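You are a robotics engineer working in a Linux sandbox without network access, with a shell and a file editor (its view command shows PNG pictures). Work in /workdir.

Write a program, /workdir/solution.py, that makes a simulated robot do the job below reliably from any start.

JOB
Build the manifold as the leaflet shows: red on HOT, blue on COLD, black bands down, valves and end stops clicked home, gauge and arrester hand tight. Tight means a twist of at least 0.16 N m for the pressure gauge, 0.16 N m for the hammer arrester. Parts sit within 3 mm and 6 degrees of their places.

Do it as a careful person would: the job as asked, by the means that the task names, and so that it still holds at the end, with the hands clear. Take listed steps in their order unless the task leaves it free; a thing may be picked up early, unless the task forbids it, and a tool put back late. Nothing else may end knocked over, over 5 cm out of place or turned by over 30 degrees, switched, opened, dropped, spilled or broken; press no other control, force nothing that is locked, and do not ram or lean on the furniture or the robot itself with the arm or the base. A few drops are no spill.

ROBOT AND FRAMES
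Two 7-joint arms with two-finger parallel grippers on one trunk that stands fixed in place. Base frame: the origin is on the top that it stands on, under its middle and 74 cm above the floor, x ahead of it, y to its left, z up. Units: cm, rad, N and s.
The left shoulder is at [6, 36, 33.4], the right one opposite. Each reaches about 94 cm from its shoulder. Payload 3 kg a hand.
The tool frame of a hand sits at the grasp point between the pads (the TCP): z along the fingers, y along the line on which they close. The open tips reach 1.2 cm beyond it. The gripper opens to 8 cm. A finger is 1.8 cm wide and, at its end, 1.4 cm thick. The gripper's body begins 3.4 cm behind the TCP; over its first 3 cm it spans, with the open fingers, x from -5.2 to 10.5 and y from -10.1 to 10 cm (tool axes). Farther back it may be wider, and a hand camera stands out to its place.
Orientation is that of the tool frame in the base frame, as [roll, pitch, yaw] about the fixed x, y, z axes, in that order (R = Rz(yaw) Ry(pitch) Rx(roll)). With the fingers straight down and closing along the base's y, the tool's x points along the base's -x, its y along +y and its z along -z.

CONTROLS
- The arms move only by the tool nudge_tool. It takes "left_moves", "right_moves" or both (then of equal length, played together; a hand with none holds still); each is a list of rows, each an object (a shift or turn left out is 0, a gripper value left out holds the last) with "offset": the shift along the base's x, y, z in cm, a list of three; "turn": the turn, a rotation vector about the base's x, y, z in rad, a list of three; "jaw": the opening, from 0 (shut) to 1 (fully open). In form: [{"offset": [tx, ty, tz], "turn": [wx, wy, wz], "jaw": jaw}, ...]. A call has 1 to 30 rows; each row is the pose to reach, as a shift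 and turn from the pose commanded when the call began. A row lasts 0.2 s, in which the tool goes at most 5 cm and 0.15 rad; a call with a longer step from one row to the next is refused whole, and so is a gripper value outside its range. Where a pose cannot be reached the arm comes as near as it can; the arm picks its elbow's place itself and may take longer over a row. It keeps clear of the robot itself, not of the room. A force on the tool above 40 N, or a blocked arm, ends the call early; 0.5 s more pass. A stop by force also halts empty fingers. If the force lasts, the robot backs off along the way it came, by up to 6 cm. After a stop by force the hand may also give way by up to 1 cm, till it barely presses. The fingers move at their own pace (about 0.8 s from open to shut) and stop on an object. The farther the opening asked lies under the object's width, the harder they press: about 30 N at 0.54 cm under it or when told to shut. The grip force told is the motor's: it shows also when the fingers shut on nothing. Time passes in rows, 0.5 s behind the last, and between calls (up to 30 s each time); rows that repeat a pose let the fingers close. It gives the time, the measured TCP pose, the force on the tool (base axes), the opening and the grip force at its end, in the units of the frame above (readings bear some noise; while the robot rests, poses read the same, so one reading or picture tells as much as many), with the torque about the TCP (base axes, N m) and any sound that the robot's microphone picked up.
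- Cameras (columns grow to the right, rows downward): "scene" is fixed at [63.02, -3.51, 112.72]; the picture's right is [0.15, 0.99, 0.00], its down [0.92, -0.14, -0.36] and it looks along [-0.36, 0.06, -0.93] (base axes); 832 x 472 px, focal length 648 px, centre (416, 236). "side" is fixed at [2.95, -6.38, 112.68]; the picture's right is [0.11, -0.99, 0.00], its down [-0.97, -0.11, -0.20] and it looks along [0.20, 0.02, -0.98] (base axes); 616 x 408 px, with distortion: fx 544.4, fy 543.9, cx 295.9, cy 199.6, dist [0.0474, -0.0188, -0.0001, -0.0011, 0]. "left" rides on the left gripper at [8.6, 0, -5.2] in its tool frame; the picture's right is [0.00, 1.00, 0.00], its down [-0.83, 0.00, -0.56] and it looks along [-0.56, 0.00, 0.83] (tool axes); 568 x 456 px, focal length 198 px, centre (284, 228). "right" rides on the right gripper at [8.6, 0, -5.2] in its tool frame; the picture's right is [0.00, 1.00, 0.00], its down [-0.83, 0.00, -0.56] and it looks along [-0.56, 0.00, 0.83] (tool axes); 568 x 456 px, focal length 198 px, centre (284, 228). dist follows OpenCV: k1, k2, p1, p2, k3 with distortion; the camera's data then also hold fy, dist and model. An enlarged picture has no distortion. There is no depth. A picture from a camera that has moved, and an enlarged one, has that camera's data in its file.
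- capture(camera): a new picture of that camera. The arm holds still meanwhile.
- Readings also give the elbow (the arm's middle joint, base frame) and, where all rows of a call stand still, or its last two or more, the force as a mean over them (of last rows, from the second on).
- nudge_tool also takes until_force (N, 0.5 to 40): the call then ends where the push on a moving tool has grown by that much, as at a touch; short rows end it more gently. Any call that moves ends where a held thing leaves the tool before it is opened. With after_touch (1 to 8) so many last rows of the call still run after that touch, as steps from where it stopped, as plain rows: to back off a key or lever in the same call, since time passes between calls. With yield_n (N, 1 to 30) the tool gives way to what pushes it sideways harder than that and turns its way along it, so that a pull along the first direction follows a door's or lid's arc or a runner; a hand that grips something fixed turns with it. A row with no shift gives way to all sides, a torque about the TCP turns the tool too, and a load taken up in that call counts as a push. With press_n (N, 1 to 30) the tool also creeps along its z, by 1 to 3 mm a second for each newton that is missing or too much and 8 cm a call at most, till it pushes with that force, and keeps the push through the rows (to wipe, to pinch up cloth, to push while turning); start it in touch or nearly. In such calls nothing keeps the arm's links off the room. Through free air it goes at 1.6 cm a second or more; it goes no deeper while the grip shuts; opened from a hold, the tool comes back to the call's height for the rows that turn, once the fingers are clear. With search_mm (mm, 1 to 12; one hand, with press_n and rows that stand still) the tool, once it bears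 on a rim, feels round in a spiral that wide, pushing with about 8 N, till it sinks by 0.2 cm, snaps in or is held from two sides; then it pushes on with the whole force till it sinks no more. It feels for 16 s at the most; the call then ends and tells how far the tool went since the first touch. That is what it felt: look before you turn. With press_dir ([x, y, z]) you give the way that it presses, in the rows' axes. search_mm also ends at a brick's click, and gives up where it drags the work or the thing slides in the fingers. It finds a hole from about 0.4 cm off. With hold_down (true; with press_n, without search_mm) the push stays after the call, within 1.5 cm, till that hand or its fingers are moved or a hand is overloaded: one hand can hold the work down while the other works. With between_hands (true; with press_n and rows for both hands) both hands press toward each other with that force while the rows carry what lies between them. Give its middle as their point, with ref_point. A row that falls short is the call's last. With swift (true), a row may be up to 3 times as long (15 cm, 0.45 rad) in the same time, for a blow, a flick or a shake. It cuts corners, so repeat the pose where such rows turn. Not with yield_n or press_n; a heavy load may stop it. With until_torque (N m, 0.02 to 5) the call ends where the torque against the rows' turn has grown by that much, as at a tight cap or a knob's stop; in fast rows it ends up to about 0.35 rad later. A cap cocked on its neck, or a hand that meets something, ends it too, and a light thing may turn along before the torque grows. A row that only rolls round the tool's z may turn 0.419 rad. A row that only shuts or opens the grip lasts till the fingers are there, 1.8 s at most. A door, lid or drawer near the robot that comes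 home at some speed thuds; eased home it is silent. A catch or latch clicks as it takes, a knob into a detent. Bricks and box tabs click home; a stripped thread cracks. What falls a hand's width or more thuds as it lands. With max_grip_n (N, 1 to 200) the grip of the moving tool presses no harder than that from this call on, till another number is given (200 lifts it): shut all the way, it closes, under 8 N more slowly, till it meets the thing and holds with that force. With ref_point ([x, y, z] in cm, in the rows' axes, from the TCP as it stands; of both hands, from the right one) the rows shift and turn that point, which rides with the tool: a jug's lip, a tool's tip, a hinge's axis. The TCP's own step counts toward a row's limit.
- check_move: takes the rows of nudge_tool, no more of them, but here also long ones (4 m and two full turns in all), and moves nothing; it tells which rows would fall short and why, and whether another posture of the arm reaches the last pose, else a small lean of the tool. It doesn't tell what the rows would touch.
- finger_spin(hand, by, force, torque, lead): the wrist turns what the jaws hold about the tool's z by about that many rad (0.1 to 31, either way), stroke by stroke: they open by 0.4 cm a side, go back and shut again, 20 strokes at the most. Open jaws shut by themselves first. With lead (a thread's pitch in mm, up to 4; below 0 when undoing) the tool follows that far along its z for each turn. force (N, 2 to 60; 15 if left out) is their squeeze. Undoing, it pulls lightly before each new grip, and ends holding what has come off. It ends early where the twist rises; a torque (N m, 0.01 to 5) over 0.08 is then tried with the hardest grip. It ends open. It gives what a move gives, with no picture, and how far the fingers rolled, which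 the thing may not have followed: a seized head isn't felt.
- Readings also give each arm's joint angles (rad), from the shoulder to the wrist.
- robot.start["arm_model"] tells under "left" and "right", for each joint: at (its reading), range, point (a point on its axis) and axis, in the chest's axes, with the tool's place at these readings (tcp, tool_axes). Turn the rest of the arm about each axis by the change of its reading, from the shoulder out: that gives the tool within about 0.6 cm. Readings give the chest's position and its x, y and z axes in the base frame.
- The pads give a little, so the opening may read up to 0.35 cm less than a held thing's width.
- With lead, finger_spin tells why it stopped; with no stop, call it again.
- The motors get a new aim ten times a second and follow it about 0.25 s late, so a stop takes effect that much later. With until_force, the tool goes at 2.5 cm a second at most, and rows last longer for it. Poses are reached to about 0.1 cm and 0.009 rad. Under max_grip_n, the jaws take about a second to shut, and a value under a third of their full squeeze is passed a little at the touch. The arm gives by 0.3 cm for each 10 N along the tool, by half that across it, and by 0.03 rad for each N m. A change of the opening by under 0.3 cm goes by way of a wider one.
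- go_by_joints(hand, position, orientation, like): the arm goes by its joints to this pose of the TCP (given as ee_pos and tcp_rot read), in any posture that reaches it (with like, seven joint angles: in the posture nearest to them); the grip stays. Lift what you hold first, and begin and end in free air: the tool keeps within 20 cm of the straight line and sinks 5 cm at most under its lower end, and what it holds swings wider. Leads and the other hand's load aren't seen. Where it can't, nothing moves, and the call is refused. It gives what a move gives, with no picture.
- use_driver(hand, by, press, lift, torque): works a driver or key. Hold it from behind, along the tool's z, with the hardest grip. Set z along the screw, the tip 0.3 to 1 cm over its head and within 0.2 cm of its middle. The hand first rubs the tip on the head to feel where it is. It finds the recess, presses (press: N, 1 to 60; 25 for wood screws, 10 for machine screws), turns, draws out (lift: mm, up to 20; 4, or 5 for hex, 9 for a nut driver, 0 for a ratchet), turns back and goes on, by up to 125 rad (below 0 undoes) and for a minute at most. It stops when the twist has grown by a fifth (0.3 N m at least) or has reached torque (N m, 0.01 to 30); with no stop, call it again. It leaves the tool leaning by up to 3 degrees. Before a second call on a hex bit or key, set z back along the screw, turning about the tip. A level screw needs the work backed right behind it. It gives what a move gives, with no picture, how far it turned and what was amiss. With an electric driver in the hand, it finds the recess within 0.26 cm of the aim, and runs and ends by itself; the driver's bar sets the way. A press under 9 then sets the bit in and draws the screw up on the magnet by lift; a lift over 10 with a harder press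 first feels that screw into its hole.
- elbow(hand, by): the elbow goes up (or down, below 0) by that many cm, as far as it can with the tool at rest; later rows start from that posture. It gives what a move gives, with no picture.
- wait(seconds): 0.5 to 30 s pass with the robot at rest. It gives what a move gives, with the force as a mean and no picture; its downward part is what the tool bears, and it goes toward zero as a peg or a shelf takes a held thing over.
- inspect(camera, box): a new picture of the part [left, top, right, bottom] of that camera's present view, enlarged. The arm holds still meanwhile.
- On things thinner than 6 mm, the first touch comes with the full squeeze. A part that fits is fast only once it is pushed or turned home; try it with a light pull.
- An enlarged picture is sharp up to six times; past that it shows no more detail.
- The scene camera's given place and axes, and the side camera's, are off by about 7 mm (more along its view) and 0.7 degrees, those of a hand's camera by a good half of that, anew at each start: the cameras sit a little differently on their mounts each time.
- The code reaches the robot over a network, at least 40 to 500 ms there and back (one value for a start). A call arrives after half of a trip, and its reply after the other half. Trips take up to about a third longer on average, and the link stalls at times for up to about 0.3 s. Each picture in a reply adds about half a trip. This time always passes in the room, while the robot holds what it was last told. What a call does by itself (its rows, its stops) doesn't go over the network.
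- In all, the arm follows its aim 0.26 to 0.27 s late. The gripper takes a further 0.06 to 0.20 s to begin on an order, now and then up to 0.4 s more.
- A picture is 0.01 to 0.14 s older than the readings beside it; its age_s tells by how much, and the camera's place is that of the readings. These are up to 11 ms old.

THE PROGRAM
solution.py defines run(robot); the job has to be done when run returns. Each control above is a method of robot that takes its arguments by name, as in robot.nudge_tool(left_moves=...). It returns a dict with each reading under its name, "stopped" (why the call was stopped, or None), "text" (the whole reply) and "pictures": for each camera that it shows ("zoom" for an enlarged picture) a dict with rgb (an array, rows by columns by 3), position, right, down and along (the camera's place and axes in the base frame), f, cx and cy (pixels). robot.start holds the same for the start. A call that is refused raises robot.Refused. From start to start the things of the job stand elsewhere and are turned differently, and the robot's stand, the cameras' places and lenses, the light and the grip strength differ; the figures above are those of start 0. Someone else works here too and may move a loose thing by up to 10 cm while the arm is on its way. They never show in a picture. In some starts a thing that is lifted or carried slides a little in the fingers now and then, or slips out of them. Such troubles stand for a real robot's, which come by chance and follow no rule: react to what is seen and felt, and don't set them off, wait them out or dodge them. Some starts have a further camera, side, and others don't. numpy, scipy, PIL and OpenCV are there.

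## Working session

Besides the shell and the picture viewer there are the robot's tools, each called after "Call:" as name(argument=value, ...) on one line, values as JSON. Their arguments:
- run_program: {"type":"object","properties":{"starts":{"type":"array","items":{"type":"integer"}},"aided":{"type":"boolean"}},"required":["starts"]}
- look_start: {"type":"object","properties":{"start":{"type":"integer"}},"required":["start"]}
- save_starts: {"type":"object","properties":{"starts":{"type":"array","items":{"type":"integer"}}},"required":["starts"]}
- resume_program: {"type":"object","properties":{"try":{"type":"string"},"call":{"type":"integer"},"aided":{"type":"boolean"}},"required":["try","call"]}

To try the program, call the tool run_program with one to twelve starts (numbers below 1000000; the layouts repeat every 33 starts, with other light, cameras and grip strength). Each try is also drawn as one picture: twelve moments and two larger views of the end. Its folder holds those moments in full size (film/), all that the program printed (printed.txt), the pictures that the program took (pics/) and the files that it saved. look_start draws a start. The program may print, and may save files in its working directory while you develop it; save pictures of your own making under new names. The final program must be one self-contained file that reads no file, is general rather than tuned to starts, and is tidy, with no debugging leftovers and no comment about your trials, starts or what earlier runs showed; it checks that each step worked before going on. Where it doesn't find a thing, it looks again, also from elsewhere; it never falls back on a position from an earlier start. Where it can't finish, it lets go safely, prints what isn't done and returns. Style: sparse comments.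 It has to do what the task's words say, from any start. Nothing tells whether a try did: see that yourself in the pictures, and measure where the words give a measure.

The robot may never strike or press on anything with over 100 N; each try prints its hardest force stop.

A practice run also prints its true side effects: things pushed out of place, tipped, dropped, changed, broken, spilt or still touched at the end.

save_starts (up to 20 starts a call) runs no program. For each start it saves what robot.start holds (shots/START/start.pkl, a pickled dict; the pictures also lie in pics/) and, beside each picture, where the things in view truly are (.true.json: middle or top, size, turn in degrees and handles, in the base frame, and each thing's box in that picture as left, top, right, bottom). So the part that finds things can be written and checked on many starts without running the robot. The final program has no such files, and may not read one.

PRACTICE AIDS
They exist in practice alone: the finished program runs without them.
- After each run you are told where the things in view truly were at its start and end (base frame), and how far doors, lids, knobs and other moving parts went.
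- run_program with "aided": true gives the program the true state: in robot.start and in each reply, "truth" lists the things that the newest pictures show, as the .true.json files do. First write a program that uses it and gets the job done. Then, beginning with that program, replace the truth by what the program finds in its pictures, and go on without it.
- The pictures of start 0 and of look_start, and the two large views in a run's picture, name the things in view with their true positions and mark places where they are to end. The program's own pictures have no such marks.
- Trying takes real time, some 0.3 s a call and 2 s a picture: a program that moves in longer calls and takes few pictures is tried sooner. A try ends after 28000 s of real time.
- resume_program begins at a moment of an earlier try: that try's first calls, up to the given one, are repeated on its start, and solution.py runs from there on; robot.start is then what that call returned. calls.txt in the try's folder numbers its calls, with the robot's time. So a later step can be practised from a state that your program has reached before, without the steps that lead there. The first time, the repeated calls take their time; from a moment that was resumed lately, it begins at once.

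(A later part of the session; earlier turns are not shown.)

```bash
cd /workdir; wc -l src/*.py dev/hook.py; cat mk.sh; cat src/a_*.py src/b_*.py
```

```text
   66 src/a_head.py
  122 src/b_view.py
  352 src/c_parts.py
  138 src/d_board.py
  203 src/e_arm.py
  184 src/f_plan.py
  493 src/g_job.py
   77 dev/hook.py
 1635 total
#!/bin/sh
cd /workdir; cat src/[a-y]_*.py dev/hook.py "$@" > solution.py; python3 -c "import solution" 
"""Builds the push-fit sink manifold with two arms, guided by the hand cameras. Units: cm, rad, N."""
from dataclasses import dataclass, replace
from functools import cache, cached_property
from heapq import merge
from itertools import islice, product

import cv2
import numpy as np
from scipy import ndimage as ndi
from scipy.optimize import least_squares
from scipy.spatial.transform import Rotation as Rot

UP = np.array([0.0, 0.0, 1.0])


def unit(v):
    v = np.asarray(v, float)
    return v / (np.linalg.norm(v, axis=-1, keepdims=True) + 1e-12)


def turn(vector):
    return Rot.from_rotvec(vector).as_matrix()


def rotvec(matrix):
    return Rot.from_matrix(matrix).as_rotvec()


def wrap(angle):
    return (angle + np.pi) % (2 * np.pi) - np.pi


def heading(angle):
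    return np.stack([np.cos(angle), np.sin(angle), np.zeros_like(angle, float)], -1)


def bearing(v):
    return np.arctan2(v[..., 1], v[..., 0])


def frame(z, x):
    """Axes with the given z, and x as near the given one as it can be."""
    z = unit(z)
    y = unit(np.cross(z, x))
    return np.stack([np.cross(y, z), y, z], -1)


def swing(a, b):
    """The shortest turn from one direction to another."""
    return turn(unit(np.cross(a, b)) * np.arctan2(np.linalg.norm(np.cross(a, b)), a @ b))


def every(*values):
    """All combinations, as one array for each argument."""
    return [axis.ravel() for axis in np.meshgrid(*values, indexing="ij")]


def box(low, high, grow=0.0):
    return np.array(list(product(*zip(np.subtract(low, grow), np.add(high, grow)))))


def tool(yaw, lean=0.0):
    """Fingers down, the camera looking towards yaw; a positive lean lifts the camera."""
    return turn(np.multiply.outer(yaw, UP)) @ np.diag([-1.0, 1.0, -1.0]) @ turn(np.multiply.outer(lean, [0, 1, 0]))


# ---------------------------------------------------------------- pictures

LENS_PLACE = np.array([8.6, 0.0, -5.15])
LENS_AXES = frame([-0.563, 0.0, 0.8265], [0.0, 1.0, 0.0])
BRASS, COPPER, RED, BLUE, WHITE, BLACK, PAINT, BORE, WOOD = range(9)


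def ramp(x, low, high):
    return np.clip((x - low) / (high - low), 0, 1)


def chroma(rgb):
    log = np.log(np.float32(rgb) + 12)
    return log[..., :2] - log[..., 1:]


def hand_boxes(width, grow=0.0):
    """The gripper in its tool frame: the fingers, the palm, and then what lies behind the camera."""
    half = width / 2
    finger = [box([-0.9, half, -0.8], [0.9, half + 1.4, 1.2], grow), box([-1.05, half, -3.6], [1.05, half + 2.6, -0.8], grow)]
    return [*finger, *(piece * [1, -1, 1] for piece in finger), box([-2.0, -10.3, -5.5], [2.0, 10.3, -3.5], grow),
            box([-3.1, -10.3, -12], [3.1, 10.3, -5.5], grow), box([-5.3, -1.6, -8.5], [10.8, 1.6, -3.4], grow),
            box([-4.0, -9.5, -17], [4.0, -4.5, -12], grow), box([-4.5, -4.5, -26], [4.5, 4.5, -12], grow)]


class Camera:
    """A hand camera: the error of its mount and the colour that it gives bare wood."""

    def __init__(self):
        self.error = np.zeros(6)
        self.wood = np.zeros(2)

    def place(self, p, R, error=None):
        error = self.error if error is None else error
        return p + R @ (LENS_PLACE + LENS_AXES @ error[:3]), R @ LENS_AXES @ turn(error[3:])


class View:
    def __init__(self, camera, p, R, width, picture):
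        self.camera, self.p, self.R = camera, p, R
        self.f, self.centre = float(picture["f"]), np.float32([picture["cx"], picture["cy"]])
        self.rgb = cv2.GaussianBlur(np.ascontiguousarray(picture["rgb"], np.uint8), (0, 0), 0.6)
        self.settle()
        self.blind = self.cover([p + hull @ R.T for hull in hand_boxes(width, 0.12)[:5]])

    def settle(self):
        self.eye, self.axes = self.camera.place(self.p, self.R)

    @cached_property
    def light(self):
        """How bright wood is in this picture."""
        pixels = self.rgb[::6, ::6].reshape(-1, 3)
        off = np.linalg.norm(chroma(pixels) - self.camera.wood, axis=1)
        return float(np.median(pixels[off <= max(0.12, np.quantile(off, 0.05)), 1]))

    def materials(self, rgb):
        """How far each pixel looks like brass, copper, red, blue, white, black, or none of them."""
        a, b = np.moveaxis(chroma(rgb) - np.float32(self.camera.wood), -1, 0)
        light = np.log((np.float32(rgb[..., 1]) + 12) / (self.light + 12))
        red, blue = ramp(a - 2 * np.maximum(b, 0), 0.25, 0.45), ramp(-b, 0.27, 0.42)
        brass = ramp(b, 0.1, 0.27) * ramp(b - a, -0.05, 0.1)
        copper = ramp(a, 0.13, 0.25) * ramp(a - b, -0.05, 0.08) * (1 - red)
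        white = ramp(-a - b, 0.1, 0.24) * ramp(light, -0.25, 0.1) * (1 - blue)
        black = ramp(-light - 1.2 * (a + b), 0.4, 0.8) * ramp(-light, 0.1, 0.3) * (1 - blue)
        classes = [brass, copper, red, blue, white, black]
        return np.stack(classes + [np.maximum(1 - sum(classes), 0)], -1)

    def project(self, points):
        local = (points - self.eye.astype(points.dtype)) @ self.axes.astype(points.dtype)
        return self.centre + local[..., :2] * (self.f / np.maximum(local[..., 2:], 0.1))

    def trust(self, points):
        """High where the view is sharp and steep enough to tell what stands there."""
        offset = self.eye - points
        distance = np.linalg.norm(offset, axis=-1)
        return np.minimum(self.f / distance / 10, 1) ** 2 * ramp(offset[..., 2] / distance, 0.2, 0.6)

    def sees(self, points):
        return self.shows(self.project(points))

    def cells(self, uv):
        return uv[..., 0].astype(int).clip(0, self.rgb.shape[1] - 1), uv[..., 1].astype(int).clip(0, self.rgb.shape[0] - 1)

    def shows(self, uv):
        """Inside the picture and clear of the hand itself."""
        u, v = self.cells(uv)
        return (u > 0) & (v > 0) & (u < self.rgb.shape[1] - 1) & (v < self.rgb.shape[0] - 1) & ~self.blind[v, u]

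    def cover(self, hulls):
        mask = np.zeros(self.rgb.shape[:2], np.uint8)
        for hull in hulls:
            if ((hull - self.eye) @ self.axes[:, 2]).min() > 0.5:
                cv2.fillConvexPoly(mask, cv2.convexHull(np.rint(self.project(hull) - 0.5).astype(np.int32)), 1)
        return mask > 0

    def pixels(self, points):
        return sample(self.rgb, self.project(points))

    def colours(self, points):
        return self.materials(self.pixels(points)) * self.sees(points)[..., None]


def sample(image, uv):
    flat = (uv.reshape(-1, 2) - 0.5).astype(np.float32)
    count = len(flat)
    flat = np.resize(flat, (count // 500 + 1, 500, 2))
    out = cv2.remap(image, flat, None, cv2.INTER_LINEAR, borderMode=cv2.BORDER_REPLICATE)
    return np.float32(out.reshape(flat.size // 2, -1)[:count]).reshape(uv.shape[:-1] + image.shape[2:])


def plane(low, high, step, z):
    x, y = np.meshgrid(np.arange(low[0], high[0], step), np.arange(low[1], high[1], step), indexing="ij")
    return np.stack([x, y, np.full_like(x, z)], -1)


def ring(inner, outer, step):
    x = np.arange(-int(outer / step), int(outer / step) + 1) * step
    r = np.hypot(*np.meshgrid(x, x))
    kernel = ((r >= inner) & (r <= outer)).astype(np.float32)
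    return kernel / kernel.sum()
```

```bash
cd /workdir; cat src/c_*.py
```

```text
# ---------------------------------------------------------------- the parts


class Shape:
    """A stack of cylinders (from, to, radius, side colour, end colour) along z, measured from the foot."""

    def __init__(self, name, *stack, sunk=0.0):
        self.name, self.stack, self.sunk = name, np.array(stack, float), sunk
        self.length, self.radius = self.stack[:, 1].max(), self.stack[:, 2].max()

    def cast(self, origins, rays):
        """How far each ray goes till it meets the shape, and the colour there (WOOD where it passes by)."""
        low, high, r, side, end = self.stack.T
        origins, rays = np.broadcast_arrays(origins, rays + 1e-9)
        flat = (rays[:, :2] ** 2).sum(1, keepdims=True)
        nearest = -(rays[:, :2] * origins[:, :2]).sum(1, keepdims=True) / flat
        square = r ** 2 - ((origins[:, :2] + nearest * rays[:, :2]) ** 2).sum(1, keepdims=True)
        half = np.sqrt(np.maximum(square, 0) / flat)
        ends = (np.stack([low, high])[:, None] - origins[:, 2:]) / rays[:, 2:]
        enter = np.maximum(nearest - half, ends.min(0))
        enter[(square < 0) | (enter > np.minimum(nearest + half, ends.max(0)))] = np.inf
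        colour = np.where(nearest - half > ends.min(0), side, end)[np.arange(len(rays)), enter.argmin(1)]
        return enter.min(1), np.where(np.isinf(enter.min(1)), WOOD, colour).astype(int)

    @cached_property
    def looks(self):
        """Seen from each of TILTS: points spread over the shape and around it, their colours, and its area."""
        step, reach = 0.08, np.hypot(self.length / 2, self.radius) + 0.6
        grid = plane((-reach, -self.radius - 0.6), (reach, self.radius + 0.6), step, 20.0)
        points, colours, areas = [], [], []
        for tilt in TILTS:
            R = turn([0, tilt, 0])
            origins = grid.reshape(-1, 3) @ R.T
            depth, colour = self.cast(origins + UP * self.length / 2, -R[:, 2])
            gap, nearest = ndi.distance_transform_edt(np.isinf(depth).reshape(grid.shape[:2]), step, return_indices=True)
            nearest = np.ravel_multi_index(nearest, gap.shape).ravel()
            picks = np.r_[spread(gap == 0, INSIDE), spread((gap > 0.2) & (gap < 0.55), AROUND)]
            points.append(origins[picks] - depth[nearest[picks], None] * R[:, 2])
            colours.append(colour[nearest[picks]])
            areas.append((gap == 0).sum() * step ** 2)
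        return np.float32(points), np.array(colours), np.array(areas)

    @cached_property
    def rims(self):
        """Points along every circle on the shape, and the circles' directions there."""
        circles = {(z, r) for z in self.stack[:, :2].ravel() for low, high, r in self.stack[:, :3] if low <= z <= high}
        spokes = [(z, r, heading(np.linspace(0, 2 * np.pi, int(36 * r), endpoint=False))) for z, r in sorted(circles)]
        return np.concatenate([out * r + UP * z for z, r, out in spokes]), np.cross(UP, np.concatenate([out for _, _, out in spokes]))

    def outline(self, eye):
        """The edges seen from the eye: points, directions across them, and the colours before and behind."""
        points, along = ([a] for a in self.rims)
        for low, high, r in self.stack[:, :3]:
            for side in (-1, 1):
                out = heading(bearing(eye) + side * np.arccos(min(1, r / np.hypot(*eye[:2]))))
                points.append(out * r + np.outer(np.arange(low + 0.1, high, 0.17), UP))
                along.append(np.tile(UP, (len(points[-1]), 1)))
        points, along = np.concatenate(points), np.concatenate(along)
        across = unit(np.cross(points - eye, along))
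        (near, before), (far, behind) = (self.cast(eye, points + shift * across - eye) for shift in (-0.015, 0.015))
        shown = (before != behind) & (np.abs(np.minimum(near, far) - 1) * np.linalg.norm(eye) < 0.3)
        return points[shown], across[shown], before[shown], behind[shown]


def spread(mask, count):
    """Flat indices of so many cells, evenly over the mask."""
    fractions = np.outer(np.arange(60 * count), [0.7548777, 0.5698403]) % 1
    cells = np.ravel_multi_index((fractions * mask.shape).astype(int).T, mask.shape)
    return np.resize(cells[mask.ravel()[cells]], count)


TILTS, INSIDE, AROUND = np.linspace(0, np.pi, 25), 110, 40
THREAD = [(0, 1.1, 0.66, BRASS, BRASS), (1.1, 1.9, 0.93, BRASS, BRASS)]
GAUGE = Shape("gauge", *THREAD, (1.9, 3.0, 0.5, BRASS, BRASS), (3.0, 5.39, 2.5, BLACK, BLACK), (5.0, 5.4, 2.2, WHITE, WHITE),
              sunk=1.9)
ARRESTER = Shape("arrester", *THREAD, (1.9, 2.4, 1.0, COPPER, COPPER), (2.4, 9.2, 1.4, COPPER, COPPER),
                 (9.2, 9.65, 1.17, COPPER, COPPER), (9.65, 9.95, 0.7, COPPER, COPPER), sunk=1.9)
VALVE = Shape("valve", (0, 0.2, 1.2, WHITE, WHITE), (0.2, 2.1, 1.35, BRASS, BRASS), (0.6, 1.5, 1.42, PAINT, PAINT),
              (2.1, 4.1, 1.4, BRASS, BRASS), (4.1, 5.75, 1.17, BRASS, BRASS), (5.75, 6.0, 1.08, WHITE, WHITE),
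              (-0.01, 6.01, 0.62, BORE, BORE))
RISER = Shape("riser", (0, 7.8, 0.635, PAINT, PAINT), (2.0, 2.6, 0.645, BLACK, BLACK), sunk=1.9)
STOP = Shape("end stop", (0, 0.25, 1.05, WHITE, WHITE), (0.25, 2.3, 1.15, BRASS, BRASS), (2.3, 2.5, 1.05, BRASS, BRASS),
             (-0.01, 1.0, 0.62, BORE, BORE))
THREADED = (GAUGE, ARRESTER)
SHAPES = (*THREADED, VALVE, RISER, STOP)
HANDLE = np.array([[x, y, z] for x in (2.1, 2.4) for y in np.linspace(-1.35, 1.35, 10) for z in (2.85, 3.1, 3.35)])


@dataclass(eq=False)
class Part:
    """A shape at its foot p, with axes R: z along it, and for a valve x towards the handle."""
    shape: Shape
    p: np.ndarray
    R: np.ndarray
    colour: int = None
    match: float = 0.0

    def at(self, height):
        return self.p + self.R[:, 2] * height

    @property
    def middle(self):
        return self.at(self.shape.length / 2)

    @property
    def upright(self):
        return self.R[2, 2] > 0.97

    @property
    def standing(self):
        return abs(self.R[2, 2]) > 0.97

    def carried(self, p, R):
        """From a tool's frame into the base frame."""
        return replace(self, p=p + R @ self.p, R=R @ self.R)

    def within(self, p, R):
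        return self.carried(-p @ R, R.T)

    def tool_for(self, hold):
        """The tool's pose that has the part here, if it is held so."""
        R = self.R @ hold.R.T
        return self.p - R @ hold.p, R

    def shifted(self, by):
        return replace(self, p=self.p + by)

    def reversed(self):
        return replace(self, p=self.at(self.shape.length), R=self.R * [1, -1, -1])

    def hulls(self, grow=0.0):
        """Its convex pieces, each as points around it."""
        spokes = heading(np.linspace(0, 2 * np.pi, 16, endpoint=False))
        pieces = [np.r_[spokes * (r + grow) + UP * (low - grow), spokes * (r + grow) + UP * (high + grow)]
                  for low, high, r in self.shape.stack[:, :3]]
        if self.shape is VALVE:
            pieces.append(box([1.0, -1.5, 2.6], [2.5, 1.5, 3.6], grow))
        return [self.p + piece @ self.R.T for piece in pieces]


# What a pixel that looks like each material (columns) says for a surface of each material (rows).
WORTH = np.float32([[1.0, 0.4, 0.0, 0.0, 0.5, 0.3, -0.8],
                    [0.0, 1.0, 0.2, -0.8, 0.2, 0.0, -0.8],
                    [-0.3, 0.1, 1.0, -0.8, -0.3, 0.0, -0.8],
                    [-0.3, -0.5, -0.8, 1.0, -0.3, 0.0, -0.8],
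                    [0.1, -0.3, -0.3, -0.3, 1.0, 0.0, -0.5],
                    [0.0, -0.2, 0.0, 0.0, -0.2, 1.0, -0.6],
                    [-0.2, -0.1, 1.0, 1.0, -0.2, 0.0, -0.8],
                    [0.6, 0.3, 0.0, 0.0, 0.0, 1.0, -0.3],
                    [-0.5, -0.5, -0.5, -0.5, 0.0, 0.0, 1.0]])


class Search:
    """Finds parts by trying poses of their shapes against the colours in several views."""

    def __init__(self, views, known, ground):
        self.views, self.ground, self.maps = views, ground, []
        self.random = np.random.default_rng(0)
        for view in views:
            worth = np.concatenate([np.int8(view.materials(rows) @ WORTH[:WOOD].T * 80) for rows in np.array_split(view.rgb, 12)])
            worth[view.cover(known)] = 0
            self.maps.append(worth)

    def explain(self, part):
        for view, worth in zip(self.views, self.maps):
            mask = view.cover(part.hulls(0.1))
            worth[mask] = np.minimum(worth[mask], 0)

    def seeds(self, low, high):
        """Places that look like metal or paint, or like the gauge, from all sides."""
        found = []
        images = [np.dstack([m[..., [BRASS, COPPER, PAINT]].max(-1), m[..., [WHITE, BLACK]].max(-1)]).clip(0).view(np.uint8)
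                  for m in self.maps]
        for z in (1.5, 2.8, 4.2, 5.8):
            grid = plane(low, high, 0.4, z).astype(np.float32)
            total, count = 0, 0.2
            for view, image in zip(self.views, images):
                uv = view.project(grid)
                seen = (view.shows(uv) * view.trust(grid))[..., None]
                total, count = total + seen * sample(image, uv) / 80, count + seen
            for score, blur in zip(np.moveaxis(total / count, -1, 0), (1.0, 2.5)):
                score = ndi.gaussian_filter(score, blur) - 0.8 * ndi.gaussian_filter(score, 9.0)
                peaks = (score == ndi.maximum_filter(score, 5)) & (score > 0.3)
                found += zip(score[peaks] / blur, grid[peaks])
        kept = []
        for _, point in sorted(found, key=lambda entry: -entry[0]):
            if all(np.linalg.norm((point - other)[:2]) > 1.5 for other in kept):
                kept.append(point)
        return kept

    def best_views(self, point):
        trust = np.array([v.trust(point) * v.sees(point) for v in self.views])
        return [(k, trust[k], np.linalg.norm(self.views[k].eye - point)) for k in np.argsort(-trust)[:5] if trust[k] > 0.15 * trust.max()]

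    def score(self, shape, middles, axes, chosen, only=None):
        """For each pose, how well the pixels agree with the shape (-1 to 1), and the area that it shows."""
        points, colours, areas = shape.looks
        total, area, weights = 0, 0, 1e-6
        for k, trust, distance in chosen:
            view, worth = self.views[k], self.maps[k]
            towards = unit(view.eye - middles)
            tilt = np.rint(np.arccos((towards * axes).sum(1).clip(-1, 1)) / TILTS[1]).astype(int)
            uv = view.project(points[tilt] @ np.float32(frame(axes, towards)).transpose(0, 2, 1) + np.float32(middles)[:, None])
            u, v = view.cells(uv)
            says = worth[v, u, colours[tilt]] * view.shows(uv) / 80
            counts = (points[tilt, :, 2] > shape.sunk - shape.length / 2) | (says > 0) | (axes[:, 2:] < 0.9)
            counts &= True if only is None else colours[tilt] == only
            inside = (says * counts)[:, :INSIDE].sum(1) / (counts[:, :INSIDE].sum(1) + 1e-6)
            total += trust * (inside - 0.6 * np.maximum(says[:, INSIDE:], 0).mean(1))
            area, weights = area + trust * areas[tilt] * distance ** 2 / ((view.eye - middles) ** 2).sum(1), weights + trust
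        return total / weights, area / weights

    def try_shape(self, shape, seed, chosen):
        """The best standing, upside-down or lying pose of the shape near the seed."""
        rng, best = self.random, []
        for rise in (1, 0) if shape in (RISER, ARRESTER) else (1, 0, -1):
            count = 60 if rise else 300
            axes = heading(rng.uniform(0, 7, count)) * (1 - abs(rise)) + UP * rise
            middles = seed + rng.normal(0, 0.4 * shape.radius + 0.2, (count, 3))
            middles += axes * rng.uniform(-0.4, 0.4, (count, 1)) * shape.length
            rest = shape.length / 2 if rise else shape.radius
            middles[:, 2] = rest + rng.choice([0, 0.9, 0.9, 0.9, 2.8], count)
            for step, needed in ((0.4, -0.3), (0.3, 0.0), (0.2, 0.1), (0.12, 0.15), (0.07, 0.2), (0, 1)):
                match, area = self.score(shape, middles, axes, chosen)
                top = np.argsort(-match * area)[:5]
                if match.max() < needed:
                    break
                picks = np.r_[top, np.repeat(top, [16, 8, 5, 3, 3])]
                jitter = rng.normal(0, step, (2, len(picks), 3)) * (np.arange(len(picks)) >= 5)[:, None]
                middles = middles[picks] + jitter[0]
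                axes = unit(axes[picks] + jitter[1] * (1 - abs(rise)) * 2 / shape.length)
                middles[:, 2] = middles[:, 2].clip(rest - 0.3, rest + 3.2)
            p, R = middles[top[0]] - axes[top[0]] * shape.length / 2, frame(axes[top[0]], [0.8, 0.6, 0.013])
            best.append(((match[top[0]] + 0.04 * (rise > 0)) * area[top[0]], Part(shape, p, R)))
        return max(best, key=lambda entry: entry[0])[1]

    def merit(self, part):
        chosen = self.best_views(part.middle)
        if not chosen:
            return 0.0
        pose = part.shape, part.middle[None], part.R[None, :, 2], chosen
        (part.match,), (area,) = self.score(*pose)
        telling = ({VALVE: WHITE, GAUGE: WHITE} if part.upright else {VALVE: PAINT, GAUGE: BRASS, RISER: BLACK}).get(part.shape)
        if part.match < 0.28 or self.score(*pose, only=telling)[0][0] < 0.1:
            return 0.0
        return (part.match - 0.1) * area

    def parts(self, seeds, shapes):
        pool = []
        for seed in seeds:
            chosen = self.best_views(seed)
            if len(chosen) < min(2, len(self.views)):
                continue
            around = seed + box([-0.6] * 3, [0.6] * 3)
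            seen = np.mean([self.views[k].colours(around).mean(0) for k, _, _ in chosen], 0)
            clues = {GAUGE: seen[BLACK] + seen[WHITE] - 0.4, ARRESTER: seen[COPPER], VALVE: seen[BRASS], RISER: seen[RED] + seen[BLUE],
                     STOP: seen[BRASS]}
            pool += [self.try_shape(shape, seed, chosen) for shape in SHAPES if shape in shapes and clues[shape] > 0.13]
        found = []
        while pool:
            merits = [self.merit(part) for part in pool]
            best = pool[int(np.argmax(merits))]
            pool = [part for part, merit in zip(pool, merits) if merit > 0 and part is not best]
            if max(merits) <= 0:
                break
            best = settle(best, [self.views[k] for k, _, _ in self.best_views(best.middle)], all_hulls(found), self.ground)
            if best.match > 0.45:
                self.explain(best)
                found.append(best)
                pool = [part for part in pool if np.linalg.norm(part.middle - best.middle) > 1.6]
        return found


def all_hulls(parts, grow=0.0):
    return [hull for part in parts for hull in part.hulls(grow)]


def settle(guess, views, others, ground):
    """Fits a resting part to the views, with its colour, its right end up and its handle."""
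    poses = [guess, guess.reversed()] if guess.shape is RISER or not guess.upright else [guess]
    if guess.shape is STOP and not guess.upright:
        poses.append(Part(STOP, guess.middle - UP * STOP.length / 2, np.eye(3)))
    fits = [refine(pose, views, others, ground, (1, 1, 1, *[0.015 if pose.standing else 0.2] * 3)) for pose in poses]
    return dress(max(fits, key=lambda fit: fit.match + 0.05 * fit.upright), views)


def dress(part, views):
    """Settles a part's colour, and where a valve's handle points."""
    if part.shape is VALVE:
        rolls = part.R @ turn(np.outer(np.arange(0, 2 * np.pi, 0.01), UP))
        points = part.p + HANDLE @ rolls.transpose(0, 2, 1)
    elif part.shape is RISER:
        rolls, points = [part.R], part.at(np.linspace(3, 7.5, 20)[None, :, None])
    else:
        return part
    seen = sum(view.trust(part.middle) * view.colours(points)[..., RED:BLUE + 1] for view in views)
    seen = ndi.gaussian_filter1d(seen.mean(1), 8, axis=0, mode="wrap")
    roll, colour = np.unravel_index(seen.argmax(), seen.shape)
    return replace(part, R=rolls[roll], colour=RED + int(colour))


def edge_offsets(part, view, reach, hidden, ground):
    """For points on the part's outline: the direction across it, and how far off the picture shows that edge."""
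    points, across, before, behind = part.shape.outline((view.eye - part.p) @ part.R)
    points, across = part.p + points @ part.R.T, across @ part.R.T
    sight = points[:, None] + unit(view.eye - points)[:, None] * np.arange(0, 4, 0.4)[:, None]
    under = ground.height(ground.bare, sight)
    bare = ((under < 2) | (sight[..., 2] > under + 0.2)).all(1)
    pixel = np.linalg.norm(view.eye - part.middle) / view.f
    step, span = 0.5 * pixel, int(max(4, 0.2 / pixel))
    offsets = step * np.arange(-int(reach / step) - span - 2, int(reach / step) + span + 3)
    uv = view.project(points[:, None] + across[:, None] * offsets[:, None])
    clear = bare & view.shows(uv).all(1) & (sample(hidden, uv).max(1) == 0)
    pixels = sample(view.rgb, uv)
    says = np.cumsum(np.einsum("nsk,nk->ns", view.materials(pixels), WORTH[behind] - WORTH[before]), 1)
    change = (says[:, 2 * span:] - 2 * says[:, span:-span] + says[:, :-2 * span]) / span
    slope = np.linalg.norm(np.diff(ndi.gaussian_filter1d(np.sqrt(pixels + 12), 1.5, axis=1), axis=1), axis=-1)[:, span:1 - span]
    middles = offsets[span:-span] + step / 2
    peak = (slope * ramp(change, 0.2, 1.5) * (1.5 - np.abs(middles) / (reach + pixel))).argmax(1)
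    rows, near = np.arange(len(peak)), np.abs(np.arange(len(middles)) - peak[:, None]) <= 3
    weight = np.maximum(slope - 0.5 * slope[rows, peak, None], 1e-9) * near
    found = weight @ middles / weight.sum(1)
    return points[clear], across[clear], found[clear], (ramp(change[rows, peak], 0.3, 1.0) / (0.02 + 0.4 * pixel))[clear]


def refine(part, views, others, ground, give, axes=np.eye(3), reach=0.4):
    """Fits the pose to the edges in the views; give is how far it may shift along and turn about the axes.
    Returns the fitted part, whose match is the share of its outline that was found."""
    guess, fit = part, replace(part)
    views = [view for view in views if view.sees(part.middle)]
    hidden = [view.cover([hull for hull in others if not behind_part(hull, part, view)]).view(np.uint8) for view in views]
    prior = np.kron(np.eye(2), axes.T) / np.array(give)[:, None]
    fit.match = 0.0
    for wide in np.geomspace(reach, 0.1, 5) if views else ():
        points, across, found, sure = map(np.concatenate, zip(*(edge_offsets(fit, v, wide, h, ground) for v, h in zip(views, hidden))))
        if (sure > 0).sum() < 12:
            return replace(guess, match=0.0)
        rows = np.c_[across, np.cross(points - fit.middle, across)]
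        drift, step = np.r_[fit.middle - guess.middle, rotvec(fit.R @ guess.R.T)], np.zeros(6)
        for scale in (0.7 * wide, 0.4 * wide, 0.25 * wide, 0.25 * wide):
            weight = 0.1 * sure ** 2 / (1 + ((rows @ step - found) / scale) ** 2)
            step = np.linalg.solve(rows.T * weight @ rows + prior.T @ prior, rows.T @ (weight * found) - prior.T @ prior @ drift)
        middle, fit.R = fit.middle + step[:3], turn(step[3:]) @ fit.R
        fit.p = middle - fit.R[:, 2] * fit.shape.length / 2
        fit.match = np.mean((sure > 0) & (np.abs(rows @ step - found) < 0.1))
    return fit


def behind_part(hull, part, view):
    return np.linalg.norm(hull - view.eye, axis=1).min() > np.linalg.norm(part.middle - view.eye) + part.shape.length / 3
```

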